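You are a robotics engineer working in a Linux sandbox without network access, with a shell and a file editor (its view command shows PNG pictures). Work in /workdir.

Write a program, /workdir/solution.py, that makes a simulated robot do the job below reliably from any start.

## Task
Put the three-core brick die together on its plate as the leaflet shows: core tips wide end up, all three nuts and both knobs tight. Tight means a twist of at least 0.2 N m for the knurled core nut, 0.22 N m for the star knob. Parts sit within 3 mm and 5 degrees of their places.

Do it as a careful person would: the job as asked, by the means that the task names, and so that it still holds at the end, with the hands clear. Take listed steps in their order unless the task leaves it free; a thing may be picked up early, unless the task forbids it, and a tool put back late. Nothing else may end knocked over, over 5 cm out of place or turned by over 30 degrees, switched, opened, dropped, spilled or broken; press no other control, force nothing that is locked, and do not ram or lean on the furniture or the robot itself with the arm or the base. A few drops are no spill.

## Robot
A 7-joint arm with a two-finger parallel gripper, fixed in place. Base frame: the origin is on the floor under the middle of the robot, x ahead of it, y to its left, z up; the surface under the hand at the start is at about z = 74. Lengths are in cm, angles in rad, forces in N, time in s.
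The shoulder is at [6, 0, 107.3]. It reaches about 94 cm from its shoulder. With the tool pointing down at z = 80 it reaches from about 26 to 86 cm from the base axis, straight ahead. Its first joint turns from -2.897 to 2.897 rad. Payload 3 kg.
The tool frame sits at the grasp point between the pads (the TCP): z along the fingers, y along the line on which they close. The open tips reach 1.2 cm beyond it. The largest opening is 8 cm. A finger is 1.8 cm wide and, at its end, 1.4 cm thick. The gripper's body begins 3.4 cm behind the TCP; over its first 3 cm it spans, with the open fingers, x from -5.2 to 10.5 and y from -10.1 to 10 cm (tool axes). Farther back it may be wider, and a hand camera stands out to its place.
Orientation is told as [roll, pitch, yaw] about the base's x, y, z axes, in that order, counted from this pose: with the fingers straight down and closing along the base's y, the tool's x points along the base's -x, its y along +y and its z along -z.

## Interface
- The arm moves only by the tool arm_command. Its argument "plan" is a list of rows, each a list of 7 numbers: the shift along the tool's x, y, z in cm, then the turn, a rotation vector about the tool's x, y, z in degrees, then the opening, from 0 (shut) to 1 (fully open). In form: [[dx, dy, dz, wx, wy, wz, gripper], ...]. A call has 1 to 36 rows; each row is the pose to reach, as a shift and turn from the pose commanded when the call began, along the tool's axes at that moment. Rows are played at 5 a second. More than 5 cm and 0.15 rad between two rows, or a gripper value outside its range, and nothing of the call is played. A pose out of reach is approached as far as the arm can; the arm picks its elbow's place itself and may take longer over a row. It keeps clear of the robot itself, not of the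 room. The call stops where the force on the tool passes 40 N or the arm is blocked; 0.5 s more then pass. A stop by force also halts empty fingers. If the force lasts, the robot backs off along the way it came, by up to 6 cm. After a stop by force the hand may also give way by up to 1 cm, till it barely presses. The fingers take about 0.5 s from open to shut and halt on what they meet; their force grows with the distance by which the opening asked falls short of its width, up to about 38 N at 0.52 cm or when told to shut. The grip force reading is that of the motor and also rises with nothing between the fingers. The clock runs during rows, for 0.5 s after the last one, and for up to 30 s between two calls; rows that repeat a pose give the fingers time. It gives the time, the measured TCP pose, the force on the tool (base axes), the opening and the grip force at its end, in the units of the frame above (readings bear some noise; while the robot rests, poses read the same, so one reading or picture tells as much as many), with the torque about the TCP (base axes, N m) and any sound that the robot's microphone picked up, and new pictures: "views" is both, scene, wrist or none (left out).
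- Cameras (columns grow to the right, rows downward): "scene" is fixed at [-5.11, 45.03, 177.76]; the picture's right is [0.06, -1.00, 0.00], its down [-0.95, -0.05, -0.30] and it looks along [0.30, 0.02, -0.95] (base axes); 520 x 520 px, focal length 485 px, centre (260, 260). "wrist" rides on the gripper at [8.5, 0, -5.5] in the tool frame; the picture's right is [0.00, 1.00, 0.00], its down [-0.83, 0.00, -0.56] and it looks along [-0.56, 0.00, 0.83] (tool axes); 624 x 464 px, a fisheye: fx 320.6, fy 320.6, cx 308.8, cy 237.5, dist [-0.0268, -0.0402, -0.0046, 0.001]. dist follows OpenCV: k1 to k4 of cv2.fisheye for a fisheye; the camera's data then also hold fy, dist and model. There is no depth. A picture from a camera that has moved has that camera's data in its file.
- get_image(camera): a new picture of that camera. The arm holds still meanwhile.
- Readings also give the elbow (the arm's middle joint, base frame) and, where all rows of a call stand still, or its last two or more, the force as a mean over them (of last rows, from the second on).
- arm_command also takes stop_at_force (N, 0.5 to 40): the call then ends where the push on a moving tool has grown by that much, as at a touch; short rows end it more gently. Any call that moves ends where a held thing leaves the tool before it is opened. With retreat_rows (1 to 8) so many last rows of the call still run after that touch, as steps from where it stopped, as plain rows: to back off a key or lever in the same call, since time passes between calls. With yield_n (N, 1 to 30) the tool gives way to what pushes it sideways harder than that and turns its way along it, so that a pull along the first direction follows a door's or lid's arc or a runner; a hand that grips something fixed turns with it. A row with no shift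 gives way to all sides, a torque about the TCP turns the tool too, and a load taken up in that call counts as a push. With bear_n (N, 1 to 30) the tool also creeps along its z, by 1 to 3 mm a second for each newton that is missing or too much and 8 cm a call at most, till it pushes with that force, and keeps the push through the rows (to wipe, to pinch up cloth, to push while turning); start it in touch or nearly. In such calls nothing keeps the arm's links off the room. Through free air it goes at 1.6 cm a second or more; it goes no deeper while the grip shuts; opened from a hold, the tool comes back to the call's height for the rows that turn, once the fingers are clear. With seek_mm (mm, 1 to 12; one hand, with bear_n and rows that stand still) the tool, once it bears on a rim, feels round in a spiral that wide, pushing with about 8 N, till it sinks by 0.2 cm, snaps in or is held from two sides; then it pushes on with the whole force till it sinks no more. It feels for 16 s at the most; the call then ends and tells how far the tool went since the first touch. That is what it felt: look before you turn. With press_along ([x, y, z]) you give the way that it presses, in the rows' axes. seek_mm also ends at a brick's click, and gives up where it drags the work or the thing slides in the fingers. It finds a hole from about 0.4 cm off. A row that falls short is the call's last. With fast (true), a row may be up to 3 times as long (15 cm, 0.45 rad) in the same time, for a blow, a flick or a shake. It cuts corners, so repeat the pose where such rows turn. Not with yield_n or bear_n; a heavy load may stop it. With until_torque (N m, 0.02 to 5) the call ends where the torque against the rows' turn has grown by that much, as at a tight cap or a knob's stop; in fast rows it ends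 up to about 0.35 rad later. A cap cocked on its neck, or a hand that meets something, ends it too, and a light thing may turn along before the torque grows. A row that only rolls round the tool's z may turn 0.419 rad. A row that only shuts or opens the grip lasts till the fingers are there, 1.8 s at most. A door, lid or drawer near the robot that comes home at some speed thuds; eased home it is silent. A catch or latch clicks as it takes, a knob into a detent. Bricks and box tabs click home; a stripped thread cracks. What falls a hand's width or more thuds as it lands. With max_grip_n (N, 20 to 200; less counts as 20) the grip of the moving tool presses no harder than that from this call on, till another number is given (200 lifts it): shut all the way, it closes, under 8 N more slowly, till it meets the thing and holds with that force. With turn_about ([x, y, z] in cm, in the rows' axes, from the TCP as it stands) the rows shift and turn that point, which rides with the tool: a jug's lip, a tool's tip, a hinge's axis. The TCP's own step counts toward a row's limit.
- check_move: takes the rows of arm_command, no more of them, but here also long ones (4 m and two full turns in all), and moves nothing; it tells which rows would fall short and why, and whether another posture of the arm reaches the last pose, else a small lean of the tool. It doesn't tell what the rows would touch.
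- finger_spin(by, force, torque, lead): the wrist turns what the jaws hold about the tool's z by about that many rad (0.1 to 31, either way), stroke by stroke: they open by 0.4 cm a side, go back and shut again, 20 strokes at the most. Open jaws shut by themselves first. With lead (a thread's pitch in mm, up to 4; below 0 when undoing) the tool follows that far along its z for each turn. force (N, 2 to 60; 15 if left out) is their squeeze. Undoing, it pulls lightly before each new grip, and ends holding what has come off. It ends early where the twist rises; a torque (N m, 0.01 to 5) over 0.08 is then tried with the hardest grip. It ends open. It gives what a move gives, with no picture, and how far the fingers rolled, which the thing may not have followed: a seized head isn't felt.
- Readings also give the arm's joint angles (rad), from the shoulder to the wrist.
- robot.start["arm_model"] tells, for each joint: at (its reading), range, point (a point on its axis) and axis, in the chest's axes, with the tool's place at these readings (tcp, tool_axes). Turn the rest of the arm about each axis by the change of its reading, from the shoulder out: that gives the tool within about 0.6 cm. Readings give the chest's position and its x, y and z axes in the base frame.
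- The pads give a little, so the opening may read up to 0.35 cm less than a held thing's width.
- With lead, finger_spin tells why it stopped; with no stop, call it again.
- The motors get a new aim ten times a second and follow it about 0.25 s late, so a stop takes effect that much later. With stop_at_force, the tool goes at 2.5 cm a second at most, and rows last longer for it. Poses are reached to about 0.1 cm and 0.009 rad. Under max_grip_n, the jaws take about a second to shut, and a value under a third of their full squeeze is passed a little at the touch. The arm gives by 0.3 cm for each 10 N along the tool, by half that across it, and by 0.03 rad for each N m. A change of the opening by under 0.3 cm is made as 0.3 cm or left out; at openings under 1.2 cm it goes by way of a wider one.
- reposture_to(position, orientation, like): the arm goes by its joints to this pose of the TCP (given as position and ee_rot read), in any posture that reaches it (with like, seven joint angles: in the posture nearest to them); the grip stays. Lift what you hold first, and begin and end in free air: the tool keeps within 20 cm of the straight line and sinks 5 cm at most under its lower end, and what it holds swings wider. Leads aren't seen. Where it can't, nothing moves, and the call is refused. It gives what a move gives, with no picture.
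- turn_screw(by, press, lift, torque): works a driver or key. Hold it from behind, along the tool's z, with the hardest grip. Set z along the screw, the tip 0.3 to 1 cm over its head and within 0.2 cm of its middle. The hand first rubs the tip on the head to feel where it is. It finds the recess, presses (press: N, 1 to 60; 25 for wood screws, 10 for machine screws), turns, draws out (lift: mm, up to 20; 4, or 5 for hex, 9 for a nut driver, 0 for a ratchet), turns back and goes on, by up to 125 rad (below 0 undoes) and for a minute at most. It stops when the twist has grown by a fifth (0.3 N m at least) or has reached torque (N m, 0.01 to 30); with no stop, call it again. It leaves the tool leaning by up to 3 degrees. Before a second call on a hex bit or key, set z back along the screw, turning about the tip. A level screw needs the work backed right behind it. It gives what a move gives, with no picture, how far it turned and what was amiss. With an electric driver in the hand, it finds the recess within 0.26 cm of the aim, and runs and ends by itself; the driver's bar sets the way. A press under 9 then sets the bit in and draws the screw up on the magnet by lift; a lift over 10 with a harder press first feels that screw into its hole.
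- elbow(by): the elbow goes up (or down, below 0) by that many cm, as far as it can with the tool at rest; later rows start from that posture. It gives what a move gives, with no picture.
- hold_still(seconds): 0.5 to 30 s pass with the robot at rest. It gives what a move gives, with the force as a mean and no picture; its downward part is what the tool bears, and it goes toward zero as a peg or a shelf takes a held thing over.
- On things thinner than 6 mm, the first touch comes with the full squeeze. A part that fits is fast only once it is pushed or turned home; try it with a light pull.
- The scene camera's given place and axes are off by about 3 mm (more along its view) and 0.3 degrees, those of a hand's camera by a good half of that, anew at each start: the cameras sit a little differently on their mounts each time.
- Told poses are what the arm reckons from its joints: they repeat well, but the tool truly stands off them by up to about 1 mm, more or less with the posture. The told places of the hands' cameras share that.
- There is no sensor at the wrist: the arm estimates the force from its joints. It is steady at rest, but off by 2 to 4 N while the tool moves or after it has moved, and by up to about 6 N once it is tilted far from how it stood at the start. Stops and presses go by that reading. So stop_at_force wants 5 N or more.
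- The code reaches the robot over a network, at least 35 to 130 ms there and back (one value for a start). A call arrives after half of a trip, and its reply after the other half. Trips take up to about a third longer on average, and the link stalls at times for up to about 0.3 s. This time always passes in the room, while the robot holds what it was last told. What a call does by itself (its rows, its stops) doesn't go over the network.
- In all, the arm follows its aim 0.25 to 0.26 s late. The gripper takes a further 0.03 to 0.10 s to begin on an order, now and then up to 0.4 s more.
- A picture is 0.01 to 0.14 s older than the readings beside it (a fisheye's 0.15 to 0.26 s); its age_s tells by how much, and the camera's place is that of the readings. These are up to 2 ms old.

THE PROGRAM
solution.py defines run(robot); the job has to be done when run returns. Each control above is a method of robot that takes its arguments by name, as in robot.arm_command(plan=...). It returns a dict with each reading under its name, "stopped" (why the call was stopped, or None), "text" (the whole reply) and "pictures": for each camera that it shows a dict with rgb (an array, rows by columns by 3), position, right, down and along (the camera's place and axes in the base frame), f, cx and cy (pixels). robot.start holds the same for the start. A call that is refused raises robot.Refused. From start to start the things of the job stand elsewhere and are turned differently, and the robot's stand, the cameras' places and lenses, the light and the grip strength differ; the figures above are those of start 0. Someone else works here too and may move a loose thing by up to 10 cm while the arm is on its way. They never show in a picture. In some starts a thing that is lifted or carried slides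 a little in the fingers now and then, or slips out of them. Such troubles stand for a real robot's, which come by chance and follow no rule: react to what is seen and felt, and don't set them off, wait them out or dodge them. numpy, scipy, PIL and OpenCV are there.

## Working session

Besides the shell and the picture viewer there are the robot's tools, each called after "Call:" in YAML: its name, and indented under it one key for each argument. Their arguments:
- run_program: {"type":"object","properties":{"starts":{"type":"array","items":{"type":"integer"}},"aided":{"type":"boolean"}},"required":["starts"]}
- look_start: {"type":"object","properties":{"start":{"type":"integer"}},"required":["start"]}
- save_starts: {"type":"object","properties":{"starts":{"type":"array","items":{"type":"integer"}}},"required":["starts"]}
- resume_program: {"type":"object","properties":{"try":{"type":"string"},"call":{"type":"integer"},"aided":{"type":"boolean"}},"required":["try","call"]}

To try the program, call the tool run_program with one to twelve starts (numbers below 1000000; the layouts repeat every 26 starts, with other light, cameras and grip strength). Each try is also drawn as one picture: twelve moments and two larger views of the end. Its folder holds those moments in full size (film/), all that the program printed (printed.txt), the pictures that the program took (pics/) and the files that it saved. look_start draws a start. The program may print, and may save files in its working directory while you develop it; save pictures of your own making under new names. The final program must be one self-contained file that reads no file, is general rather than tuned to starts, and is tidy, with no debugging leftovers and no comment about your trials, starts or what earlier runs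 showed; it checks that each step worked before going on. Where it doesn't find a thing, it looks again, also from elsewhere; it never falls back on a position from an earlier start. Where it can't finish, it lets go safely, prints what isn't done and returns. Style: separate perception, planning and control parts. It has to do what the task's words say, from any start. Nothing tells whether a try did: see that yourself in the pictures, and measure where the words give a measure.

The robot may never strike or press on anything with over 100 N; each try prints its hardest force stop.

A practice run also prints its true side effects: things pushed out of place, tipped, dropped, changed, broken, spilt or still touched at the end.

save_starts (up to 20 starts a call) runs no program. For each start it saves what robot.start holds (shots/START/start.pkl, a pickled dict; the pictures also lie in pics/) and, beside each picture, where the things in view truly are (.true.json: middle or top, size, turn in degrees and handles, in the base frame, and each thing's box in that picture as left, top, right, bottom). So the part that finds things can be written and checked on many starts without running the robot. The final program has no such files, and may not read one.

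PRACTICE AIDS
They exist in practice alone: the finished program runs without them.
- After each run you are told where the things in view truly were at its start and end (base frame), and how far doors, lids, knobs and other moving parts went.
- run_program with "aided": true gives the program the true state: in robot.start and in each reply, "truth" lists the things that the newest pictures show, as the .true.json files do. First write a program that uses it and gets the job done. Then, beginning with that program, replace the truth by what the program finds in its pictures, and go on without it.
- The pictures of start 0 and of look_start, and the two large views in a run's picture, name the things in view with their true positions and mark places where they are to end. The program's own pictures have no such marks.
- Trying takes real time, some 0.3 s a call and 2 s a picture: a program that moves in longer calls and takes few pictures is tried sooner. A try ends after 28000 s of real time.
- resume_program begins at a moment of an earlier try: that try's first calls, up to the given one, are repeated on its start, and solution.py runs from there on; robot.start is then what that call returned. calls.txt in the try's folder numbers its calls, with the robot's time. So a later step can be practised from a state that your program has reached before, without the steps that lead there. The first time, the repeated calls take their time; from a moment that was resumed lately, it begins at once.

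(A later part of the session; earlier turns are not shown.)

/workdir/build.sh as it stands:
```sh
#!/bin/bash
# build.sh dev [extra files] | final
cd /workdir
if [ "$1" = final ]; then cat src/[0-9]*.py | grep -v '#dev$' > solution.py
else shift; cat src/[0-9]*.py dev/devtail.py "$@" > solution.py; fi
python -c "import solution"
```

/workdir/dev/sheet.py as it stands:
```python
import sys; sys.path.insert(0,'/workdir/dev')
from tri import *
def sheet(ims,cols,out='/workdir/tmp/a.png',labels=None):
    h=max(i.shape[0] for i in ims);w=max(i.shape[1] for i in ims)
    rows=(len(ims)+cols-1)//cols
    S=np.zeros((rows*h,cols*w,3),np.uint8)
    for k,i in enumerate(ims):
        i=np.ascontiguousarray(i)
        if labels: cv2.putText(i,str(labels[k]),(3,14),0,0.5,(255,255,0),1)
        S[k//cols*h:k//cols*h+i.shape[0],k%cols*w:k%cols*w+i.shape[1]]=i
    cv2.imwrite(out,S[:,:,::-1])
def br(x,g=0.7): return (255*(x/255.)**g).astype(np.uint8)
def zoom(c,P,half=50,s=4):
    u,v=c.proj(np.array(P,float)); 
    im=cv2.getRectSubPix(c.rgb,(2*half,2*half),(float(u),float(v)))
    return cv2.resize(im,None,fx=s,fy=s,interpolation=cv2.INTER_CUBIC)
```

```bash
cd /workdir && cat src/45_plan* src/50_arm*
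```

```text
# =============================================================================
# Planning: reach, clearance, grips and routes
# =============================================================================

SHOULDER = np.array([6.0, 0.0, 107.3])
SHORTEST_SPAN, LONGEST_SPAN = 21.9, 71.9
WRIST_LENGTH, WRIST_OFFSET = 20.7, 8.8
FOOT_RADIUS, NEAREST_REACH = 16.5, 31.0
HAND_ENDS = np.array([(10.6, 0, -4.7), (10.6, 0, -9), (0, 10.1, -3.4), (0, -10.1, -3.4)])
WRIST_RANGE = (-1.75, 3.3)
FULL_OPENING = 8.0
HEADROOM = 1.2
LOOK_HEIGHT = 7.0
ROW_TURN = 0.13


def bearing(place):
    return azimuth(place - SHOULDER)


def wrist_turn(tool):
    """The hand's yaw counted from the arm's own direction."""
    middle = sum(WRIST_RANGE) / 2
    return middle + wrap(hand_angles(tool)[0] - bearing(tool[:3, 3]) - middle)


def arm_span(tool):
    """The distance from the shoulder to the wrist."""
    axis = tool[:3, 2]
    inward = SHOULDER - (tool[:3, 3] - WRIST_LENGTH * axis)
    return np.linalg.norm(inward - WRIST_OFFSET * unit(inward - (inward @ axis) * axis))


def too_near(tool):
    """Whether the elbow cannot fold far enough for this pose, or the hand would meet the arm's foot."""
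    nearest = min(distance(end, SHOULDER) for end in apply(tool, HAND_ENDS))
    return arm_span(tool) < SHORTEST_SPAN or nearest < FOOT_RADIUS


def not_too_near(tool):
    while too_near(tool):
        tool = shifted(tool, 0.2 * heading(bearing(tool[:3, 3])))
    return tool


def spare_reach(tool):
    """By how much the arm could still stretch at this pose; negative where it is out of reach."""
    place, axis = tool[:3, 3], tool[:3, 2]
    radius, outward = distance(place, SHOULDER), axis @ heading(bearing(place))
    if not WRIST_RANGE[0] < wrist_turn(tool) < WRIST_RANGE[1] or outward > radius / 110:
        return -1.0
    return -1.0 if too_near(raised(tool, 1.5)) else LONGEST_SPAN - arm_span(tool)


def within_reach(place, farthest):
    """The nearest place that is neither too close to the arm's foot nor beyond farthest."""
    radius = np.clip(distance(place, SHOULDER), NEAREST_REACH, farthest)
    return np.r_[(SHOULDER + radius * heading(bearing(place)))[:2], place[2]]


class Relief:
    """The height of whatever stands on the table, each thing grown sideways by a margin."""
    CELL, HALF = 0.2, 110.0

    def __init__(self, models, margin, floor=TABLE_Z):
        side = int(2 * self.HALF / self.CELL)
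        self.heights = np.full((side, side), floor, np.float32)
        hulls = [apply(place, hull) for shape, place in models for hull in shape.hulls]
        for hull in sorted(hulls, key=lambda hull: hull[:, 2].max()):
            cv2.fillConvexPoly(self.heights, cv2.convexHull(self.cells(hull)), max(floor, hull[:, 2].max()))
        disc = cv2.getStructuringElement(cv2.MORPH_ELLIPSE, (2 * round(margin / self.CELL) + 1,) * 2)
        self.heights = cv2.dilate(self.heights, disc)

    def cells(self, points):
        cells = np.round((points[:, :2] + self.HALF) / self.CELL)
        return cells.clip(0, len(self.heights) - 1).astype(np.int32)

    def clearance(self, points):
        columns, rows = self.cells(points).T
        return float((points[:, 2] - self.heights[rows, columns]).min())


HAND_BODY = np.vstack([block_surface(low, high, step) for low, high, step in (
    ((-1.9, -10.1, -5.4), (1.9, 10.1, -3.4), 0.7), ((-3.0, -10.4, -11), (3.0, 10.4, -5.4), 1.5),
    ((-5.3, -1.9, -9), (0, 1.9, -4.5), 0.7), ((0, -2, -9), (7.5, 2, -5.3), 0.7),
    ((7.5, -2, -9), (10.6, 2, -4.7), 0.7), ((-6, -6, -26), (6, 6, -11), 3.0))])


@lru_cache(maxsize=32)
def hand_points(opening):
    return np.vstack([HAND_BODY] + [block_surface(*block, 0.5) for block in finger_blocks(opening)])


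LEANS = np.arange(-80, 126) / 100
UPS_IN_TOOL = np.c_[np.sin(LEANS), 0 * LEANS, -np.cos(LEANS)]
HAND_DEPTHS = -(hand_points(0) @ UPS_IN_TOOL.T).min(axis=0)


@dataclass
class Landing:
    """How to put a held part down: the hand's lean and height, and the regrips to get it upright."""
    lean: float
    height: float
    regrips: int
    cost: float


@dataclass
class Grip:
    """A way to take a part, which then has to be put down and taken again regrips times."""
    thing: Thing
    tool: np.ndarray
    opening: float
    width: float
    regrips: int
    cost: float


@dataclass
class Push:
    """A way to slide a part over the table with the finger tips, from tool to end."""
    thing: Thing
    tool: np.ndarray
    opening: float
    end: np.ndarray


def settle_in_jaws(kind, in_hand):
    """How a part lies once the jaws have shut on it: square to the pads and midway between them."""
    across = np.abs(in_hand[1, :3]).argmax()
    if across < 2 and (kind.round or kind is BRIDGE):
        axis, keep = in_hand[:3, 2], (1, 0, 1)
    else:
        axis, keep = in_hand[:3, across], (0, 1, 0)
    normal = np.cross(axis, unit(axis * keep))
    settled = pose(rotation=turn(unit(normal) * math.asin(np.linalg.norm(normal)))) @ in_hand
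    return shifted(settled, -apply(settled, kind.middle) * (0, 1, 0))


def plan_landing(kind, in_hand):
    """The lean of the hand that leaves a held part on the table as near to upright as may be."""
    depths = -(apply(in_hand, kind.corners) @ UPS_IN_TOOL.T).min(axis=0)
    drops = (HAND_DEPTHS + 0.15 - depths).clip(0)
    tilts = kind.angles_to_rests(UPS_IN_TOOL @ in_hand[:3, :3])
    unsafe = (tilts > [rest.settle for rest in kind.rests]) | (drops > 0.35)[:, None]
    regrips = [rest.regrips for rest in kind.rests] + 4 * unsafe
    costs = 8 * tilts + (np.abs(LEANS) + 5 * drops)[:, None]
    i, j = np.unravel_index((costs + 20 * regrips).argmin(), costs.shape)
    return Landing(LEANS[i], depths[i] + drops[i], regrips[i, j], costs[i, j])


def jaw_lines(thing):
    """How the jaws can span a part: their direction, its width there, and the heights in it to grip at."""
    kind, rest, axes = thing.kind, thing.rest, thing.pose[:3, :3].T
    heights = (kind.grip_z,) if rest is kind.upright else kind.turn_z
    if kind is BRIDGE:
        return [(axes[0], ROD_WIDTH, heights)]
    if kind.round and not rest.lying:
        return [(heading(bearing(thing.place) + k * math.pi / 12), kind.size[0], heights) for k in range(12)]
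    sideways = unit(np.cross(axes[2], (0, 0, 1))) if kind.round else axes[1]
    lines = [(sideways, kind.size[1], heights), (axes[2], kind.size[2], (kind.middle[2],))]
    return [line for line in lines if abs(line[0][2]) < (0.3 if kind.round else 0.72)]


def grip_poses(thing):
    """Tool poses that would grip the part: with its width, their awkwardness, and if it can be mounted so."""
    kind, upright, level = thing.kind, thing.rest is thing.kind.upright, thing.pose[2, 2] > 0.999
    leans = (0, 0.15, -0.15, 0.3, -0.3, 0.45, 0.6) if upright else np.arange(-5, 13) / 10
    slides = (0,) if kind.round or kind is BRIDGE else (0, 2.5, -2.5, 4.5, -4.5)
    rolls = (0, 0.2, -0.2, 0.35, -0.35, 0.45, -0.45) if upright and kind in (SHORT_LINER, LONG_LINER) else (0,)
    for across, width, heights in jaw_lines(thing):
        for side, z, lean, roll, slide in product((-1, 1), heights, leans, rolls, slides):
            yaw = azimuth(across) + side * math.pi / 2
            tool = hand_pose(apply(thing.pose, (slide, 0, z)), yaw, lean, roll)
            direct = level and not lean and not roll and abs(slide) <= (0 if kind is CLAMP else 2.5)
            yield tool, width, 3 * abs(lean) + 8 * abs(roll) + 0.5 * abs(slide), direct


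def rescue_poses(thing, channel_yaw):
    """Like grip_poses, but askew and off-centre: just good enough to lift a small part out of a channel."""
    corners = apply(thing.pose, thing.kind.corners)
    for skew in (0, 0.15, -0.15, 0.3, -0.3):
        along, across = heading(channel_yaw + skew), heading(channel_yaw + skew + math.pi / 2)
        spread = (corners - thing.place) @ along
        middle = thing.place + along * (spread.min() + spread.max()) / 2 + (0, 0, 0.2 * (not thing.rest.lying))
        for side, lean, roll, aside, rise in product((-1, 1), np.arange(-4, 6) / 10, (0, 0.2, -0.2),
                                                     (0, 0.35, -0.35, 0.7, -0.7), (0.4, 0.7, 1.0)):
            tool = hand_pose(middle + aside * across + (0, 0, rise), azimuth(side * across), lean, roll)
            yield tool, np.ptp(spread), 3 * abs(lean) + 8 * abs(roll) + 4 * abs(aside) + 4 * rise, False


def plan_grips(bench, thing, hand_yaw, without=None):
    """The grips on a part that the arm can reach and that touch nothing else, best first."""
    kind, others = thing.kind, bench.models(without=without or thing)
    snug, roomy = (Relief(others, margin, floor=0) for margin in (0.25, 0.9))
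    itself = Relief([thing.model], 0.25, floor=0)
    highest_lift = 0.45 if thing.rest is kind.upright else 0.9
    in_window = kind.round and overlap(thing, bench.plate)
    poses = [*grip_poses(thing), *(rescue_poses(thing, yaw_of(bench.plate.pose)) if in_window else ())]
    grips = []
    for tool, width, cost, direct in poses:
        lowest = apply(tool, hand_points(width + 2.2))[:, 2].min() - 0.2 * abs(tool[2, 0])
        lift = max(0.0, TABLE_Z + 0.2 - lowest)
        tool = raised(tool, lift)
        spare = spare_reach(tool)
        if spare < 0.3 or lift > highest_lift or itself.clearance(apply(tool, HAND_BODY)) < 0.3:
            continue
        gap = next((gap for gap in (2.2, 1.0) if snug.clearance(apply(tool, hand_points(width + gap))) > 0.15), 0)
        if not gap:
            continue
        landing = None if direct else plan_landing(kind, settle_in_jaws(kind, inverse(tool) @ thing.pose))
        regrips = 0 if direct else 1 + landing.regrips
        sight = np.linspace(thing.place, apply(raised(tool, LOOK_HEIGHT), CAMERA_MOUNT[:3, 3]), 40)
        cost += 0 if direct else 6 * regrips - 3 + landing.cost + lift + 8 * (regrips > thing.rest.regrips)
        cost += 1.0 * (roomy.clearance(apply(tool, hand_points(width + gap))) < 0.6) + 0.5 * (gap < 2)
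        cost += 1.5 * (snug.clearance(sight) < 0) + max(0, 1.5 - spare) + 3 * bench.failures_like(tool)
        cost += 0.15 * abs(wrist_turn(tool)) + 0.4 * abs(wrap(hand_angles(tool)[0] - hand_yaw))
        if regrips <= thing.rest.regrips + 1:
            grips.append(Grip(thing, tool, width + gap, width, regrips, cost))
    return sorted(grips, key=lambda grip: grip.cost)


def is_handy(bench, thing, without=None, spare_regrips=0):
    """Whether a part can be gripped where it lies, with no regrip just to get it somewhere else."""
    return any(grip.regrips <= thing.rest.regrips + spare_regrips for grip in plan_grips(bench, thing, 0, without))


def plan_push(bench, thing, spare_regrips):
    """The shortest push that brings a cramped part to where it is handy."""
    kind, size = thing.kind, thing.rest.size
    relief = Relief(bench.models(without=thing), 0.25, floor=0)
    part = apply(thing.pose, part_points(kind))
    sides = 12 if kind.round else 4
    for length, side, back, lean in product((3, 6, 10), range(sides), (0, math.pi), (0, 0.2, -0.2, 0.35)):
        yaw = yaw_of(thing.footing) + 2 * math.pi * side / sides
        broadside = not kind.round and side % 2
        opening = 6.0 if broadside else 0.4 * size[0] * kind.round
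        behind = (size[1] if broadside else max(size[:2])) / 2 + 1.4
        place = thing.footing[:3, 3] - behind * heading(yaw) + (0, 0, 1.4 + 0.8 * abs(lean))
        start = hand_pose(place, yaw + back, -lean if back else lean)
        shifts = np.linspace(0, length + 0.5, 2 * length)[:, None] * heading(yaw)
        end, pushed = shifted(start, shifts[-1]), Thing(kind, shifted(thing.pose, length * heading(yaw)))
        if any(spare_reach(shifted(start, shift)) < 0.3 for shift in shifts) or bench.failures_like(start):
            continue
        hand = apply(start, hand_points(opening))
        if bench.on_open_table(pushed) and all(relief.clearance(hand + shift) > 0.3 for shift in shifts) \
                and all(relief.clearance(part + shift) > -0.1 for shift in shifts[1:]) \
                and is_handy(bench, pushed, thing, spare_regrips):
            return Push(thing, start, opening, end)
    return None


def plan_handling(bench, things, hand_yaw):
    """The best grip on any of these parts, or a push where that serves better; None if there is neither."""
    def cost(grip):
        doubt = 8 * max(0, 0.7 - grip.thing.score) + 8 * (grip.thing.score < DOUBTFUL_SCORE)
        return grip.cost + doubt + 0.02 * distance(grip.thing.place, SHOULDER)

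    grip = min((grip for thing in things for grip in plan_grips(bench, thing, hand_yaw)), key=cost, default=None)
    if grip is None or grip.regrips and grip.thing.kind is CLAMP:
        pushes = (plan_push(bench, thing, spare) for spare in ((0,) if grip else (0, 1)) for thing in things)
        return next(filter(None, pushes), grip)
    return grip


def plan_putting_down(bench, kind, in_hand, tool):
    """The nearest tool pose that leaves a held part handy on a free place, and the part as it will lie."""
    landing = plan_landing(kind, in_hand)
    relief = Relief(bench.models(), 1.4)
    hand, part = hand_points(kind.size[1] + 2), apply(in_hand, part_points(kind))
    turns = [wrist_turn(tool) if abs(landing.lean) < 0.3 else 0, 1.5, 0, -1.2, 2.8]
    steps = np.arange(-80, 81, 2.0)
    for step in sorted(product(steps, steps), key=lambda step: math.hypot(*step)):
        place = np.r_[tool[:2, 3] + step, TABLE_Z + landing.height]
        if not NEAREST_REACH + 1 < distance(place, SHOULDER) < 77:
            continue
        for turn_of_wrist in turns:
            put = hand_pose(place, bearing(place) + turn_of_wrist, landing.lean)
            if relief.clearance(apply(put, part)) < -0.05 or relief.clearance(apply(put, hand)) < 0:
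                continue
            tilted = Thing(kind, put @ in_hand)
            thing = Thing(kind, tilted.footing @ tilted.rest.pose, 1.0)
            if spare_reach(put) > 1.5 and not bench.failures_like(put) and bench.on_open_table(thing) \
                    and is_handy(bench, thing):
                return put, thing
    return None


def plan_mounting(bench, seat, in_hand, hand_yaw):
    """The seat's pose on the plate, turned so that the hand holds the part there with ease."""
    spins = np.arange(24) * math.pi / 12 if seat.kind.round else (0, math.pi)
    away = yaw_of(bench.plate.pose) + math.pi / 2

    def cost(place):
        tool = bench.plate.pose @ place @ inverse(in_hand)
        yaw = hand_angles(tool)[0]
        return 10 * (spare_reach(tool) < 0) + abs(wrap(yaw - away)) + 0.3 * abs(wrap(yaw - hand_yaw))

    return min((seat.pose @ flat_pose(0, 0, 0, spin) for spin in spins), key=cost)


def turned_like(home, kind, held):
    """A part's pose on its seat, turned as near to the held part's as its symmetry allows."""
    yaw = yaw_of(inverse(home) @ held)
    return home @ flat_pose(0, 0, 0, yaw if kind.round else yaw - wrap(yaw, math.pi))


def way_in(seat, plate, home, in_hand):
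    """Tool poses from above a seat's guides down to a little past where the part stops."""
    offsets = [np.add(seat.dodge, (0, 0, seat.guide + 0.4)), (0, 0, seat.thread - (0.25 if seat.thread else 0.1))]
    if any(seat.dodge):
        offsets[1:1] = [np.add(seat.dodge, (0, 0, POST_HEIGHT - 0.3)), (0, 0, DOWEL_HEIGHT + 0.3)]
    return [shifted(home, plate[:3, :3] @ offset) @ inverse(in_hand) for offset in offsets]


def plan_route(start, start_turn, goal, body, relief, step):
    """Tool poses that go up, across as low as the relief allows for the body's points, and down."""
    first, last = hand_angles(start), hand_angles(goal)
    first[0] = bearing(start[:3, 3]) + start_turn
    last[0] = bearing(goal[:3, 3]) + wrist_turn(goal)
    span, swing = np.linalg.norm(goal[:3, 3] - start[:3, 3]), np.linalg.norm(last - first)
    count = math.ceil(1.4 * max(span / step, swing / ROW_TURN, 0.5))
    shares = (1 - np.cos(np.linspace(0, math.pi, count + 1))) / 2
    poses = []
    for share in shares:
        place = start[:3, 3] + share * (goal[:3, 3] - start[:3, 3])
        place = within_reach(place, math.inf) if 0 < share < 1 else place
        poses.append(hand_pose(place, *(first + share * (last - first))))
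    level = np.array([p[2, 3] for p in poses])
    needed = level + [HEADROOM - relief.clearance(apply(p, body)) for p in poses]
    needed = (needed - (span + 10 * swing) * np.abs(shares[:, None] - shares)).max(axis=1)
    needed = np.minimum(np.maximum.accumulate(needed), np.maximum.accumulate(needed[::-1])[::-1])
    poses = [raised(p, lift) for p, lift in zip(poses, (needed - level).clip(0))]
    return [poses[0], *poses, poses[-1], goal]


# =============================================================================
# Control: the arm
# =============================================================================

AIM_SLACK = np.array([0.06, 0.06, 0.06, 0.005, 0.005, 0.005])
ROWS_PER_CALL = 36
THREAD_PITCH_MM = 1.25
SEATED_TORQUE, FULL_TORQUE = 0.3, 0.45


class Setback(Exception):
    """A step went wrong in a way that a fresh look and another try may mend."""


class Slipped(Setback):
    """The part is no longer between the fingers."""


class Askew(Setback):
    """The part has to be put down and gripped afresh."""


class Stuck(Exception):
    """The job cannot go on."""


class Arm:
    """Moves the tool to poses in the base frame, and notices when a held part is lost."""

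    def __init__(self, robot):
        self.robot = robot
        self.opening = FULL_OPENING
        self.held_width = None
        self.mount_error = np.zeros(6)
        self.read(robot.start)

    def read(self, reply, aim=None):
        """Takes in a reply; the commanded pose is taken to be aim, as far as the reading allows."""
        rotation = Rotation.from_euler("xyz", reply["ee_rot"]).as_matrix()
        self.tool = pose(reply["position"], rotation @ TOOL_DOWN)
        self.width = reply["gripper_width"]
        self.last_joint = reply["joint angles"][-1]
        self.aim = self.tool
        if aim is not None and not reply["stopped"]:
            gap = to_twist(inverse(self.tool) @ aim)
            self.aim = self.tool @ from_twist(gap.clip(-AIM_SLACK, AIM_SLACK))
        self.reply = reply  #dev
        if reply["stopped"] and 'torque' not in reply["stopped"]: note('      stopped:', reply["stopped"][11:75], reply['position'], reply['ft_force'], self.width)  #dev
        if self.held_width and self.width < 0.5 * self.held_width:
            self.held_width = None
            raise Slipped("the part slipped out of the fingers")
        return reply

    @property
    def yaw(self):
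        return hand_angles(self.tool)[0]

    @property
    def wrist_turn(self):
        return wrap(wrist_turn(self.tool) + self.last_joint) - self.last_joint

    def play(self, poses, **options):
        twists = [to_twist(inverse(self.aim) @ p) for p in poses]
        share = self.opening / FULL_OPENING
        plan = [[*t[:3].tolist(), *np.degrees(t[3:]).tolist(), float(share)] for t in twists]
        try:
            return self.read(self.robot.arm_command(plan=plan, **options), poses[-1])
        except self.robot.Refused as refusal:
            raise Setback(f"a move was refused ({refusal})") from refusal

    def move(self, poses, step, **options):
        """Goes through the poses in straight lines; tells whether nothing stopped the arm."""
        rows, last = [], self.aim
        for goal in poses:
            twist = to_twist(inverse(last) @ goal)
            size = max(np.linalg.norm(twist[:3]) / step, np.linalg.norm(twist[3:]) / 0.145)
            count = max(1, math.ceil(size))
            rows += [not_too_near(last @ from_twist(twist * (k + 1) / count)) for k in range(count)]
            last = goal
        while rows:
            turns = [np.linalg.norm(to_twist(inverse(self.aim) @ row)[3:]) for row in rows[:ROWS_PER_CALL]]
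            count = next((k for k, angle in enumerate(turns) if angle > 2.9), len(turns))
            if self.play(rows[:count], **options)["stopped"]:
                self.play([self.aim] * 2)
                return False
            if self.miss(rows[count - 1]) > 1.5:
                return False
            rows = rows[count:]
        return True

    def miss(self, goal):
        """How far the tool is from a pose, a turn counting by its sweep at 10 cm."""
        gap = to_twist(inverse(self.tool) @ goal)
        return max(np.linalg.norm(gap[:3]), 10 * np.linalg.norm(gap[3:]))

    def rise(self, height):
        return self.move([raised(self.aim, min(height, 1.0)), raised(self.aim, height)], 2.0)

    def open(self, opening):
        self.held_width = None
        self.opening = min(opening, FULL_OPENING)
        self.play([self.aim] * 2)

    def shut(self):
        self.opening = 0.0
        self.play([self.aim] * 3)
        self.held_width = self.width

    def feel_in(self):
        """Presses the held part on and feels round until it sinks."""
        self.play([self.aim] * 3, bear_n=12, seek_mm=4)
        self.aim = self.tool

    def screw(self):
        """Screws on what is between the jaws for a while, and ends open; tells whether it has met its stop."""
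        self.held_width = None
        reply = self.read(self.robot.finger_spin(by=31, force=40, torque=SEATED_TORQUE, lead=THREAD_PITCH_MM))
        self.opening = min(self.width, FULL_OPENING)
        note('      spin', reply['time'], reply['fingers rolled'], reply['strokes'], reply['position'], reply['ee_rot'], self.width, reply['stopped'])  #dev
        return "rose to the torque" in (reply["stopped"] or "")

    def twist(self, torque):
        """One slow stroke with the hardest grip, and back with open jaws; tells whether it met the torque."""
        opening = self.opening
        self.shut()
        start = self.aim
        reply = self.play([start @ flat_pose(0, 0, 0, 0.05 * k) for k in range(1, 25)], until_torque=torque)
        note('      twist', torque, '%.2f' % wrap(hand_angles(start)[0] - self.yaw), reply['gripper_force'], bool(reply['stopped']))  #dev
        self.open(opening)
        self.move([start], 0.5)
        return "torque" in (reply["stopped"] or "")

    def look(self):
        reply = self.play([self.aim] * 2, views="wrist")
        view = View(reply["pictures"]["wrist"], self.width, self.mount_error)
        keep(view, self)  #dev
        return view
```

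```bash
cd /workdir && cat dev/t_die.py dev/devtail.py dev/x14.py dev/x13.py dev/x11.py dev/lg.sh; ls runs | tail -30
```

```text
import sys; sys.path.insert(0,'/workdir/dev')
from dbg import *
C=[('024_start13',(24,25),SLEEVE,(14.08,1.43),3),('024_start13',(45,46),TIP,(12.32,-.9),5),('024_start2',(74,75),SHORT_LINER,(-14.84,8.78),11),('024_start22',(69,71),SHORT_LINER,(-11.02,6.79),11),
('024_start2',(25,27),SLEEVE,(11.11,-1.55),3),('024_start9',(25,27),SLEEVE,(7.85,.29),3),('024_start9',(43,44),TIP,(10.03,-.74),5),('024_start22',(24,26),SLEEVE,(5.77,2.65),3),('024_start22',(38,40),TIP,(.8,0),5),('024_start22',(58,59),NUT,(9.6,-3),7),('024_start2',(99,100),SHORT_LINER,(-17.26,-2.66),13),('024_start2',(47,48),TIP,(7.13,.65),5)]
ims=[]
for i in map(int,sys.argv[1:]):
    d,ns,kind,p,nf=C[i]; P,L=plate_of(d); b=Bench(Thing(PLATE,P),Thing(LEAFLET,L))
    for s in list(b.open_seats)[:nf]: b.fill(s)
    vs=[lv(d,n) for n in ns]; t=time.time()
    yaw=0.1 if i==3 else 0.3 if i==2 else 1.2 if i==10 else 0
    print(i,d,kind.name,[(apply(inverse(P),T['centre']).round(1).tolist(),round(wrap(math.radians(T['yaw'])-yaw_of(P),math.pi),2),T['tilt']) for T in vs[0].truth if kind.name[-6:] in T['name'] and distance(apply(inverse(P),T['centre']),p)<6])
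    th=fit_on_die(vs,kind,P@flat_pose(p[0]+0.7,p[1]-0.6,0,yaw),b.fixtures())
    print('  ->',th and apply(inverse(P),th.place).round(2),'%.1fs'%(time.time()-t))
    for v in vs:
        im=show(v,[th] if th else [],b.fixtures()); u,w=v.project(apply(P,(*p,2))).astype(int); u=min(max(u,130),494); w=min(max(w,110),354)
        ims.append(im[w-110:w+110,u-130:u+130])
sheet(ims,6)


import pickle
np.set_printoptions(precision=2, suppress=True, linewidth=200)
_LOG, _N = [], [0]
def note(*a):
    line = ' '.join(str(x) for x in a)
    with open('log.txt', 'a') as f: f.write(line + '\n')
    if 'slipped at' in line: print(line)
def tw(m):
    return '[' + ' '.join('%.0f' % v for v in to_twist(m) * [100, 100, 100, 1000, 1000, 1000]) + ']'
def keep(view, arm):
    _N[0] += 1
    pic = dict(arm.reply['pictures']['wrist']); pic['rgb'] = cv2.imencode('.png', pic['rgb'])[1].tobytes()
    pickle.dump({'pic': pic, 'width': arm.width, 'err': arm.mount_error, 'truth': arm.reply.get('truth')}, open('v%03d.pkl' % _N[0], 'wb'))
    note('      (v%03d)' % _N[0])
    if _N[0] > 260: raise Stuck('dev cap')
def dev_skip(job):
    pass
def dev_hook(job, plan):
    pass
def dev_tight(job, kind, home):
    pass

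_RNG = [None]
DROP = {SLEEVE: (2,), TIP: (1,), NUT: (0,), SHORT_LINER: (1, 3), LONG_LINER: (1,), CLAMP: (1,), KNOB: (1,)}
_ARMED, _LIMIT = [False], [1e9]
_route = plan_route
_travel = Job.travel
def travel(self, goal):
    if not (_ARMED[0] and self.held and overlap(Thing(SLEEVE, flat_pose(*goal[:2, 3], TABLE_Z)), self.bench.plate)):
        return _travel(self, goal)
    _ARMED[0] = False
    arm, bench = self.arm, self.bench
    body = np.vstack([hand_points(max(arm.opening, arm.width)), apply(self.in_hand, part_points(self.held))])
    route = plan_route(arm.aim, arm.wrist_turn, goal, body, Relief(bench.models(), 1.5, TABLE_Z + bench.tallest_loose() - 0.6), 1.2)
    over = [k for k, p in enumerate(route[:-4]) if (np.abs(apply(inverse(bench.plate.pose), p[:3, 3]))[:2] < (17.5, 9.5)).all()]
    k = over[_RNG[0].integers(len(over))] if over else len(route) - 1
    arm.move(route[:k + 1], 1.56)
    note('   X drop'); arm.open(arm.width + 0.8)
    _LIMIT[0] = arm.reply['time'] + 170
    raise Slipped('dropped for the test')
Job.travel = travel
_look = Arm.look
def look(self):
    if self.reply['time'] > _LIMIT[0] and not self.held_width: _LIMIT[0] = 1e9; raise Stuck('test time')
    return _look(self)
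Arm.look = look
_lost = Job.look_for_lost
def look_for_lost(self, seat):
    _lost(self, seat)
    T = self.arm.reply.get('truth') or []
    P = inverse(self.bench.plate.pose)
    note('   truth', [(apply(P, t['centre']).round(1).tolist(), t['tilt']) for t in T if seat.kind.name[-6:] in t['name']])
Job.look_for_lost = look_for_lost
def x_work(self):
    self.survey()
    b = self.bench
    _RNG[0] = np.random.default_rng(int(1000 * b.plate.pose[0, 3]))
    for seat in b.open_seats:
        if seat.thread:
            seat.pose = raised(seat.pose, seat.thread); seat.guide -= seat.thread; seat.thread = 0
    count, dead = {}, []
    for seat in list(b.open_seats):
        n = count[seat.kind] = count.get(seat.kind, -1) + 1
        if seat.kind in (TIP, NUT) and seat.pose[0, 3] in dead or seat.kind is NUT and n > 0:
            b.open_seats.remove(seat); continue
        note(seat.kind.name, seat.pose[:2, 3], 't', self.arm.reply['time'])
        _ARMED[0], _LIMIT[0] = n in DROP.get(seat.kind, ()), 1e9
        try:
            self.mount(seat)
        except Stuck as s:
            note('SETBACK STUCK', s); _LIMIT[0] = 1e9
            self.withdraw(); self.held = None
            b.open_seats.remove(seat); b.failures = []
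            if seat.kind in (SLEEVE, TIP): dead.append(seat.pose[0, 3])
            if seat.kind in (SHORT_LINER, LONG_LINER, CLAMP): return
Job.work = x_work

_read = Arm.read
_J = [0]
def read(self, reply, aim=None):
    j = reply['joint angles']
    if abs(j[2]) > 1.3 or 'short' in reply['text'][:400]: note('      JOINTS', reply['time'], reply['position'], np.round(j, 2), re.findall(r'[^.]*short[^\n]*', reply['text'])[:1])
    if reply['stopped'] and '40 N' in reply['stopped']: note(reply['text'][:600])
    return _read(self, reply, aim)
import re
Arm.read = read
def x_work(self):
    self.survey()
    b = self.bench
    for seat in list(b.open_seats):
        if seat.kind is CLAMP:
            seat.pose = raised(seat.pose, -0.1)
        elif seat.kind not in (KNOB, BRIDGE):
            b.open_seats.remove(seat)
            if seat.kind in (SHORT_LINER, LONG_LINER): ghosts.append(seat)
    for seat in list(b.open_seats)[:3]:
        note(seat.kind.name, seat.pose[:2, 3], 't', self.arm.reply['time'])
        self.mount(seat)
ghosts = []
_models = Bench.models
def models(self, without=None):
    return _models(self, without) + [(s.kind.shape, self.plate.pose @ s.pose) for s in ghosts]
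Bench.models = models
Job.work = x_work

def dev_skip(job):
    for seat in job.bench.open_seats:
        if seat.thread:
            seat.pose = raised(seat.pose, seat.thread); seat.guide -= seat.thread; seat.thread = 0
#!/bin/bash
# compact one-line-per-part log
python - "$@" <<'P'
import sys,re
for d in sys.argv[1:]:
    print('==',d); out=''
    for l in open(f'/workdir/runs/{d}/log.txt'):
        l=l.rstrip(); s=l.strip()
        if l[0]!=' ' and ' t ' in l and not l.startswith('SETBACK'):
            print(out); out=l.split('[')[0].replace('core ','').replace(' liner','L').strip()+' t'+l.split(' t ')[-1].split('.')[0]+':'
        elif s.startswith('SLID'): out+=' SLID('+s[5:]+')'
        elif s.startswith('down'): out+=' d'+s.split()[1]
        elif s.startswith('felt'): out+=' f'+s.split()[1]
        elif s.startswith('sits'): out+=' s'+s.split()[1]
        elif s.startswith('spin'): out+=' sp%.0f'%float(s.split()[2])+('T' if 'rose' in s else '('+s[-8:-4]+')' if 'N m' in s else '')
        elif s.startswith('twist'): out+=' tw%s@%s%s'%(s.split()[1][1:],s.split()[2],s.split()[-1][0])
        elif s.startswith('Grip') and ' regrips 0' not in s: out+=' G(rest%s,%s)'%(s.split('rest ')[1][0],s.split('regrips ')[1][0])
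        elif s.startswith('Push'): out+=' PUSH'
        elif s.startswith('aside'): out+=' ASIDE'+s.split('rest ')[1][0]
        elif s.startswith('seen None'): out+=' MOVED'
        elif s.startswith('SETBACK'): out+=' !'+s[8:70]
        elif '40 N' in s or 'passed its' in s: out+=' F40'
        elif s.startswith('slipped'): out+=' SLIP'
        elif s.startswith('survey'): out+=' S'
        elif s.startswith('X'): out+=' {'+s[2:]+'}'
    print(out)
P
015_start28
015_start30
015_start42
016_start28
017_start27
017_start34
017_start35
017_start42
018_start1
018_start27
018_start35
018_start4
019_start1
019_start19
019_start4
019_start8
020_start8
021_start8
022_start11
022_start12
022_start19
022_start8
023_start11
023_start12
023_start24
023_start8
024_start13
024_start2
024_start22
024_start9
```

```bash
cd /workdir && ./build.sh dev && sed -i 's/vs=\[lv(d,n) for n in ns\]/vs=[lv(d,n) for n in ns[:1]]/' dev/t_die.py && cat dev/dbg.py && (python dev/t_die.py 0 1 2 3 4 5 6 7 8 9 10 11; cat log.txt | tail -12; rm -f log.txt)
```

```text
import sys,glob,pickle,json,os
sys.path.insert(0,'/workdir/dev')
from sheet import sheet, br
_src=''.join(open(f).read() for f in sorted(glob.glob('/workdir/src/[0-9]*.py')))
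exec(compile(_src,'sol','exec'),globals())
np.set_printoptions(precision=3,suppress=True,linewidth=170)
def ld(f,err=None):
    z=pickle.load(open(f,'rb')); return View(z['reply']['pictures']['wrist'],z['last']['gripper_width'],err)
def overlay(view,matches,s=2,box=None,g=0.7):
    im=cv2.resize(br(view.rgb,g),None,fx=s,fy=s,interpolation=cv2.INTER_CUBIC)
    for e in matches:
        if e.view is not view: continue
        for k,p in enumerate(e.pixels):
            ok=e.offsets is None or (abs(e.offsets[k])<1 and e.strength[k]>0.5)
            q=np.round(((p+.5)*s-.5)*16).astype(int)
            cv2.circle(im,tuple(int(v) for v in q),16,(0,255,0) if ok else (255,0,255),-1,cv2.LINE_AA,4)
    if box is not None:
        x0,y0,x1,y1=[int(max(0,v)*s) for v in box]; im=im[y0:y1,x0:x1]
    return im
def crop(view,matches,P,half=60,s=3,g=0.7):
    u,v=view.project(np.array(P,float)); u=min(max(u,half),view.rgb.shape[1]-half); v=min(max(v,half),view.rgb.shape[0]-half)
    return overlay(view,matches,s,(int(u)-half,int(v)-half,int(u)+half,int(v)+half),g)
def note(*a): print(*a)
def tw(m): return '[' + ' '.join('%.0f' % v for v in to_twist(m) * [100, 100, 100, 1000, 1000, 1000]) + ']'
def lv(d,n):
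    z=pickle.load(open(f'/workdir/runs/{d}/v{n:03d}.pkl','rb')); p=z['pic']; p['rgb']=cv2.imdecode(np.frombuffer(p['rgb'],np.uint8),1)
    v=View(p,z['width'],z['err']); v.truth=z['truth']; return v
NM={'knurled core nut':'core nut'}
def plate_of(d):
    for l in open(f'/workdir/runs/{d}/log.txt'):
        if l.startswith('leaflet'):
            lf=np.array(l.split('[')[1].split(']')[0].split(),float)/[100,100,100,1000,1000,1000]
            P=from_twist(np.array(l.split('plate [')[1].split(']')[0].split(),float)); return P,P@from_twist(lf)
def show(v,th,fx=(),g=0.7):
    im=br(v.rgb,g).copy()
    for x in th:
        for p in visible_edges(v,*x.model,fx).pixels: im[int(round(p[1])),int(round(p[0]))]=(255,0,255)
        u=v.project(x.place).astype(int); cv2.putText(im,x.kind.name.replace('core ','')[:3]+'%.0f'%(100*x.score)+'*'*x.kind.rests.index(x.rest),(int(u[0])+8,int(u[1])),0,0.45,(0,255,0),1)
    return im
def vs_truth(v,x):
    c=[(np.linalg.norm(x.place[:2]-t['centre'][:2]),t) for t in v.truth or [] if NM.get(t['name'],t['name'])==x.kind.name]
    return min(c,key=lambda a:a[0])[0] if c else -1
import re,time
def after(d,text,k=0,nth=0):
    L=open(f'/workdir/runs/{d}/log.txt').read(); i=-1
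    for _ in range(nth+1): i=L.index(text,i+1)
    return int(re.findall(r'\(v(\d+)\)',L[i:])[k]) if k>=0 else int(re.findall(r'\(v(\d+)\)',L[:i])[k])
def look(cases,R0=16,cols=3):
    ims=[]
    for d,n,kinds in cases:
        v=lv(d,n); P,L=plate_of(d); fx=[(PLATE.shape,P),(LEAFLET.shape,L)]
        c=v.on_level(v.centre,TABLE_Z); R=27 if v.eye[2]>100 else R0
        t0=time.time(); th=detect(v,PARTS,c,R,fx,(),kinds)
        print(d,n,'%.0fs'%(time.time()-t0),[(x.kind.name[-6:],x.kind.rests.index(x.rest),round(float(x.score),2),round(float(x.place[2]),1),round(float(vs_truth(v,x)),2)) for x in th if x.kind in kinds])
        ims.append(show(v,th,fx))
    sheet(ims,cols)
def bench_of(d,upto,fallen=()):
    P,L=plate_of(d); b=Bench(Thing(PLATE,P),Thing(LEAFLET,L)); b.fallen=set(fallen)
    for n in upto:
        v=lv(d,n); b.update(v,v.on_level(v.centre,TABLE_Z),27 if v.eye[2]>100 else 16)
    return b
0 024_start13 core sleeve [([14.1, 1.4, 3.1], 0.84, 0)]
      on die [(0.4, 56, '[-119 -91 364 177 -4 1]'), (0.35, 69, '[-116 -116 483 -220 192 -2]'), (0.33, 58, '[-69 37 357 251 -123 0]')]
  -> None 1.1s
1 024_start13 core tip [([12.1, -0.8, 3.3], -1.32, 2)]
      on die [(0.77, 92, '[-94 99 245 213 17 0]'), (0.75, 92, '[-86 75 263 128 -12 1]'), (0.74, 92, '[-106 104 239 227 67 0]')]
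  -> [12.1  -0.75  3.53] 1.4s
2 024_start2 short liner [([-14.9, 8.8, 3.7], 0.04, 0)]
      on die [(0.92, 138, '[-45 78 213 8 9 -255]'), (0.47, 139, '[-112 93 219 6 9 -256]'), (0.45, 134, '[110 34 219 5 10 -255]')]
  -> [-14.79   8.78   3.63] 5.3s
3 024_start22 short liner [([-9.5, 7.3, 6.2], 0.19, 27)]
      on die [(0.44, 133, '[-118 39 234 79 -150 -109]'), (0.4, 132, '[-186 47 220 75 -125 -104]'), (0.36, 148, '[27 28 221 66 -33 -76]')]
  -> None 5.3s
4 024_start2 core sleeve [([11.4, -2.4, 0.9], -0.03, 90)]
      on die [(0.49, 59, '[-35 -54 218 151 156 2]'), (0.49, 56, '[-9 -68 300 142 -27 -4]'), (0.47, 55, '[-86 -59 278 165 -42 -1]')]
  -> None 1.1s
5 024_start9 core sleeve [([3.5, 1.9, 0.9], 0.38, 90)]
      on die [(0.37, 47, '[-77 4 354 168 3 2]'), (0.35, 55, '[-14 1 372 176 16 1]'), (0.33, 52, '[-188 -49 619 247 -46 -3]')]
  -> None 1.1s
6 024_start9 core tip [([10.0, -4.3, 1.9], -0.16, 130)]
      on die [(0.28, 94, '[162 123 103 -74 272 1]'), (0.25, 92, '[-109 -103 471 -27 29 -0]'), (0.24, 100, '[-37 -194 284 -105 198 4]')]
  -> None 1.5s
7 024_start22 core sleeve [([5.8, 2.6, 0.9], 0.71, 0)]
      on die [(0.4, 59, '[-103 -79 483 -7 85 1]'), (0.37, 59, '[-102 -91 554 -6 73 -1]'), (0.35, 54, '[-25 -62 371 162 2 -1]')]
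  -> None 1.1s
8 024_start22 core tip []
      on die [(0.21, 92, '[203 -187 578 6 -3 -0]'), (0.19, 92, '[195 -197 596 -23 19 1]'), (0.18, 92, '[79 -99 281 59 -9 -0]')]
  -> None 1.4s
9 024_start22 core nut [([9.6, -3.0, 0.6], -1.14, 0)]
      on die [(1.0, 65, '[-74 79 14 221 46 4]'), (0.42, 65, '[-74 30 270 189 -47 0]'), (0.34, 77, '[-92 -90 423 -347 -48 -7]')]
  -> None 1.3s
10 024_start2 short liner [([-19.0, -2.6, 0.9], 1.51, 90)]
      on die [(0.47, 148, '[-181 117 279 110 -26 311]'), (0.43, 155, '[-158 91 576 77 189 321]'), (0.42, 147, '[-180 77 641 54 2 306]')]
  -> None 5.3s
11 024_start2 core tip [([5.8, 4.5, 1.5], -0.73, 28)]
      on die [(0.35, 100, '[-224 216 436 -125 143 -0]'), (0.28, 100, '[182 -164 461 191 120 1]'), (0.23, 92, '[214 -181 437 90 -59 1]')]
  -> None 1.4scat: log.txt: No such file or directory
```

```bash
cd /workdir && cat src/30_vision* src/25_kit*
```

```text
# =============================================================================
# Perception: pictures and edge fitting
# =============================================================================

CAMERA_MOUNT = pose((8.505, 0.0, -5.375), turn((0, -0.5978, 0)) @ turn((0, 0, math.pi / 2)))
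FISHEYE_LIMIT = 1.0


class View:
    """A picture with its camera; for the wrist camera also the tool that carries it."""

    def __init__(self, picture, opening=None, mount_error=None):
        self.rgb = picture["rgb"]
        self.focal = np.array([picture["f"], picture.get("fy", picture["f"])])
        self.centre = np.array([picture["cx"], picture["cy"]])
        self.dist = picture.get("dist")
        axes = np.array([picture["right"], picture["down"], picture["along"]], float).T
        self.told = pose(picture["position"], Rotation.from_matrix(axes).as_matrix())
        self.tool = None if opening is None else self.told @ inverse(CAMERA_MOUNT)
        self.hand = [] if opening is None else [(hand_shape(opening), self.tool)]
        self.image = cv2.GaussianBlur(self.rgb.astype(np.float32), (0, 0), 0.6)
        self.correct(np.zeros(6) if mount_error is None else mount_error)

    def correct(self, mount_error):
        self.pose = self.told @ from_twist(mount_error)
        self.eye = self.pose[:3, 3]

    def _stretch(self, angle):
        square = angle * angle
        k = self.dist
        return 1 + square * (k[0] + square * (k[1] + square * (k[2] + square * k[3])))

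    def project(self, points):
        local = (np.asarray(points, float) - self.eye) @ self.pose[:3, :3]
        if self.dist is None:
            scale = 1 / np.maximum(local[..., 2], 1e-3)
        else:
            radius = np.hypot(local[..., 0], local[..., 1]) + 1e-9
            angle = np.arctan2(radius, local[..., 2]).clip(max=1.3)
            scale = angle * self._stretch(angle) / radius
        return local[..., :2] * scale[..., None] * self.focal + self.centre

    def rays(self, pixels):
        plane = (np.asarray(pixels, float) - self.centre) / self.focal
        radius = np.linalg.norm(plane, axis=-1, keepdims=True) + 1e-9
        if self.dist is None:
            angle = np.arctan(radius)
        else:
            angle = radius
            for _ in range(12):
                angle = (radius / self._stretch(angle)).clip(max=1.3)
        local = np.concatenate([plane / radius * np.sin(angle), np.cos(angle)], axis=-1)
        return local @ self.pose[:3, :3].T

    def in_frame(self, pixels, border=4):
        size = np.array(self.rgb.shape[1::-1])
        inside = ((pixels > border) & (pixels < size - 1 - border)).all(axis=-1)
        if self.dist is not None:
            radius = np.linalg.norm(pixels - self.centre, axis=-1)
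            inside &= radius < FISHEYE_LIMIT * self._stretch(FISHEYE_LIMIT) * self.focal[0] - border
        return inside

    def sees(self, points, others=(), margin=0.1):
        """Which points are in the picture and behind neither the hand nor the other things."""
        seen = self.in_frame(self.project(points))
        for shape, place in [*self.hand, *others]:
            back = inverse(place)
            seen[seen] = ~shape.hides(apply(back, self.eye), apply(back, points[seen]), margin)
        return seen

    def on_level(self, pixels, z):
        """Where the rays of these pixels come down to the height z."""
        rays = self.rays(pixels)
        return self.eye + rays * (z - self.eye[2]) / rays[..., 2:].clip(max=-0.05)

    def clear_pixels(self, others, floor):
        """A mask of the pixels that show the floor level, not the hand or one of the others."""
        rows, columns = self.rgb.shape[:2]
        pixels = np.stack(np.meshgrid(np.arange(1.5, columns, 4), np.arange(1.5, rows, 4)), axis=-1)
        seen = self.sees(self.on_level(pixels.reshape(-1, 2), floor), others, margin=0.0)
        return cv2.resize(seen.reshape(pixels.shape[:2]).astype(np.float32), (columns, rows)) > 0.5

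    def sample(self, pixels, image=None):
        pixels = np.asarray(pixels, np.float32)
        rows = pixels.reshape(-1, pixels.shape[-2], 2)
        image = self.image if image is None else image
        values = cv2.remap(image, rows, None, cv2.INTER_LINEAR, borderMode=cv2.BORDER_REPLICATE)
        return values.reshape(pixels.shape[:-1] + image.shape[2:])


@dataclass
class Edges:
    """Model edge points in one view, with the picture's edges that were found beside them."""
    view: View
    local: np.ndarray
    pixels: np.ndarray
    normals: np.ndarray
    offsets: np.ndarray = None
    strength: np.ndarray = None

    def misses(self, place):
        """The distances in pixels to the found edges, and their slopes by the points' shifts."""
        world = apply(place, self.local)
        pixels = self.view.project(world)
        slopes = [((self.view.project(world + 0.01 * axis) - pixels) * self.normals).sum(1) / 0.01
                  for axis in np.eye(3)]
        return ((pixels - self.pixels) * self.normals).sum(1) - self.offsets, np.array(slopes).T


def visible_edges(view, shape, place, others=()):
    eye = apply(inverse(place), view.eye)
    local, tangents = shape.edges_from(eye)
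    world = apply(place, local)
    pixels = view.project(world)
    along = (view.project(apply(place, local + 0.01 * tangents)) - pixels) / 0.01
    scale = view.focal[0] / np.linalg.norm(world - view.eye, axis=1)
    keep = (np.linalg.norm(along, axis=1) > 0.25 * scale) & ~shape.hides(eye, local, -0.02)
    keep[keep] = view.sees(world[keep], others)
    along = unit(along[keep])
    return Edges(view, local[keep], pixels[keep], np.c_[-along[:, 1], along[:, 0]])


def match_edges(view, shape, place, others, reach):
    """Looks across each visible model edge for the nearest clear step in colour."""
    edges = visible_edges(view, shape, place, others)
    if not len(edges.local):
        edges.offsets = edges.strength = np.zeros(0)
        return edges
    steps = np.arange(-reach - 1.5, reach + 1.75, 0.5)
    across = edges.pixels[:, None] + steps[:, None] * edges.normals[:, None]
    along = edges.normals[:, None, ::-1] * (1, -1)
    profile = sum(view.sample(across + k * along) for k in (-1, 0, 1)) / 3
    slope = np.linalg.norm(profile[:, 2:] - profile[:, :-2], axis=2)
    before, here, after = slope[:, :-2], slope[:, 1:-1], slope[:, 2:]
    contrast = here / (profile[:, 2:-2].mean(axis=2) + 40)
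    closeness = np.exp(-0.5 * (steps[2:-2] / (0.7 * reach)) ** 2)
    merit = np.sqrt(contrast.clip(max=0.4)) * closeness * ((here >= before) & (here > after))
    pick = np.arange(len(merit)), merit.argmax(axis=1)
    curve = (2 * here - before - after)[pick].clip(1e-6)
    edges.offsets = steps[2:-2][pick[1]] + (0.25 * (after - before)[pick] / curve).clip(-0.25, 0.25)
    edges.strength = ((contrast[pick] - 0.03) / 0.07).clip(0, 1) * (merit[pick] > 0)
    return edges


def robust_weights(edges, misses, reach):
    return edges.strength / (1 + (misses / (0.25 * reach)) ** 2) ** 2


def by_twist(slopes, points, frame):
    """Turns slopes by point shifts into slopes by a twist of frame that carries the points."""
    return np.c_[slopes @ frame[:3, :3], np.cross(points - frame[:3, 3], slopes) @ frame[:3, :3]]


@dataclass
class Fit:
    """A fitted pose, the share of its visible edges that was found, and its uncertainty."""
    pose: np.ndarray
    support: float
    count: int
    spread: np.ndarray
    edges: list


def fit_pose(views, shape, start, freedom, others=(), reaches=(8, 5, 3, 2, 2), frame=None):
    """Fits a pose to the views. freedom says how far it may go along and about each axis."""
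    frame = start if frame is None else frame
    inner = inverse(frame) @ start
    prior = np.diag(1 / np.maximum(freedom, 1e-5) ** 2)
    twist = np.zeros(6)
    for reach in reaches:
        place = frame @ from_twist(twist) @ inner
        matches = [match_edges(view, shape, place, others, reach) for view in views]
        for _ in range(3):
            moved = frame @ from_twist(twist)
            normal, pull = prior.copy(), -prior @ twist
            for edges in matches:
                misses, slopes = edges.misses(moved @ inner)
                rows = by_twist(slopes, apply(moved @ inner, edges.local), moved)
                weighted = rows.T * robust_weights(edges, misses, reach)
                normal += weighted @ rows
                pull -= weighted @ misses
            twist += np.linalg.solve(normal, pull)
    place = frame @ from_twist(twist) @ inner
    matches = [match_edges(view, shape, place, others, 2) for view in views]
    found = np.concatenate([edges.strength * (np.abs(edges.offsets) < 1.0) for edges in matches])
    support = float(found.mean()) if len(found) else 0.0
    return Fit(place, support, len(found), np.sqrt(np.diag(np.linalg.inv(normal))), matches)


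def calibrate_mount(views, shape, place, others=()):
    """Finds how the wrist camera sits on its mount from views of one thing at several headings."""
    freedom = np.array([2, 2, 0.05, 0.001, 0.001, 0.1, 0.2, 0.2, 0.2, 0.004, 0.004, 0.004])
    prior = np.diag(10 / freedom ** 2)
    state = np.zeros(12)
    for reach in (8, 6, 4, 3, 2, 2):
        current = place @ from_twist(state[:6])
        matches = [match_edges(view, shape, current, others, reach) for view in views]
        for _ in range(3):
            current = place @ from_twist(state[:6])
            normal, pull = prior.copy(), -prior @ state
            for edges in matches:
                misses, slopes = edges.misses(current)
                world = apply(current, edges.local)
                rows = np.c_[by_twist(slopes, world, current),
                             -by_twist(slopes, world, edges.view.pose)]
                weighted = rows.T * robust_weights(edges, misses, reach)
                normal += weighted @ rows
                pull -= weighted @ misses
            state += np.linalg.solve(normal, pull)
            for view in views:
                view.correct(state[6:])
    return state[6:], place @ from_twist(state[:6])


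@dataclass(eq=False)
class Kind:
    """One sort of part: its model, its body's size, and how it is gripped.

    The TCP is at the height grip_z of an upright part and at one of turn_z of a
    fallen one. A reversible part is the same upside down.
    """
    name: str
    shape: Shape
    colour: str
    size: tuple
    period: float = math.pi
    grip_z: float = 0.0
    turn_z: tuple = ()
    reversible: bool = False
    tumbles: tuple = ()

    def __post_init__(self):
        self.round = self.size[0] == self.size[1]
        self.middle = np.array([0, 0, self.size[2] / 2])
        self.corners = np.vstack(self.shape.hulls) if self.round else \
            self.middle + np.array(list(product((-0.5, 0.5), repeat=3))) * self.size
        self.upright = Rest(self, (0, 0, 0), regrips=0, settle=0.45 if self.round else 0.2)
        self.rests = [self.upright] + [Rest(self, *tumble) for tumble in self.tumbles]

    def angles_to_rests(self, ups):
        """The angles between directions of the part's own and the one that is up in each rest."""
        x, y, z = np.atleast_2d(ups).T
        x, y = (0 * x, np.hypot(x, y)) if self.round else (abs(x), abs(y))
        folded = np.c_[x, y, abs(z) if self.reversible else z]
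        return np.arccos((folded @ np.array([rest.up for rest in self.rests]).T).clip(-1, 1))


class Rest:
    """A way to lie on a level surface, reached from upright by a turn.

    A part that is let go within the angle settle of it falls into it, and has to
    be gripped and turned regrips times to get upright again.
    """

    def __init__(self, kind, rotation_vector, regrips, settle):
        rotation = turn(rotation_vector)
        self.kind, self.up, self.regrips, self.settle = kind, rotation[2], regrips, settle
        corners = kind.corners @ rotation.T
        low, high = corners.min(axis=0), corners.max(axis=0)
        self.size = high - low
        self.pose = pose(-np.r_[(low + high)[:2] / 2, low[2]], rotation)
        self.lying = abs(self.up[2]) < 0.9
        self.period = kind.period if not self.lying else math.pi if kind.reversible else 2 * math.pi


ON_SIDE, ON_HEAD, ON_END = (math.pi / 2, 0, 0), (math.pi, 0, 0), (0, -math.pi / 2, 0)
ON_CONE = (math.atan2(1.0, 0.6), 0, 0)
ROD_WIDTH = 0.8

PLATE = Kind("plate", plate_shape(), "grey", (34, 18, PLATE_HEIGHT))
LEAFLET = Kind("leaflet", leaflet_shape(44), "grey", (42, 1, 0), period=2 * math.pi)
BRIDGE = Kind("core bridge", bar_shape(29, 1.6, 1.2, rods=(-CORE_PITCH, 0, CORE_PITCH)),
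              "grey", (29, 1.6, 1.2), grip_z=4.6, turn_z=(4.6,), tumbles=[(ON_SIDE, 1, 0.1)])
SLEEVE = Kind("core sleeve", round_shape([(0, 0.9), (1.8, 0.9)], 0.44),
              "black", (1.8, 1.8, 1.8), period=0, grip_z=2.0, turn_z=(0.4, 0.9, 1.4),
              reversible=True, tumbles=[(ON_SIDE, 1, 0.3)])
TIP = Kind("core tip", round_shape([(0, 1.1), (1.0, 1.7), (2.12, 1.7), (2.2, 1.62)], 0.44),
           "grey", (3.4, 3.4, 2.2), period=0, grip_z=1.9, turn_z=(1.2, 1.6),
           tumbles=[(ON_CONE, 1, 0.2), (ON_SIDE, 1, 0.3), (ON_HEAD, 2, 0.4)])
NUT = Kind("core nut", round_shape([(0, 1.32), (1.3, 1.32)], 0.42),
           "brass", (2.65, 2.65, 1.3), period=0, grip_z=1.35, turn_z=(0.15, 0.65, 1.15),
           reversible=True, tumbles=[(ON_SIDE, 1, 0.1)])
SHORT_LINER = Kind("short liner", bar_shape(11.9, 1.8, 3, [(-DOWEL_SPAN, 0.35), (DOWEL_SPAN, 0.35)]),
                   "grey", (11.9, 1.8, 3), grip_z=2.7, turn_z=(0.8, 1.5, 2.2),
                   reversible=True, tumbles=[(ON_SIDE, 2, 0.2), (ON_END, 1, 0.015)])
LONG_LINER = Kind("long liner", bar_shape(15.6, 1.8, 3, [(-WALL_Y, 0.35), (WALL_Y, 0.35)]),
                  "grey", (15.6, 1.8, 3), grip_z=2.7, turn_z=(0.8, 1.5, 2.2),
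                  reversible=True, tumbles=[(ON_SIDE, 2, 0.2), (ON_END, 1, 0.015)])
CLAMP = Kind("clamp bar", bar_shape(29, 1.8, 1, [(-WALL_X, 0.35), (0, 0.45), (WALL_X, 0.35)]),
             "blue", (29, 1.8, 1), grip_z=1.35, reversible=True)
KNOB = Kind("star knob", knob_shape(), "red", (3.4, 3.4, 1.6), period=math.pi / 3, grip_z=1.5,
            turn_z=(0.6, 1.0, 1.5), tumbles=[(ON_SIDE, 1, 0.2), (ON_HEAD, 2, 0.4)])
PARTS = (BRIDGE, SLEEVE, TIP, NUT, SHORT_LINER, LONG_LINER, CLAMP, KNOB)
```

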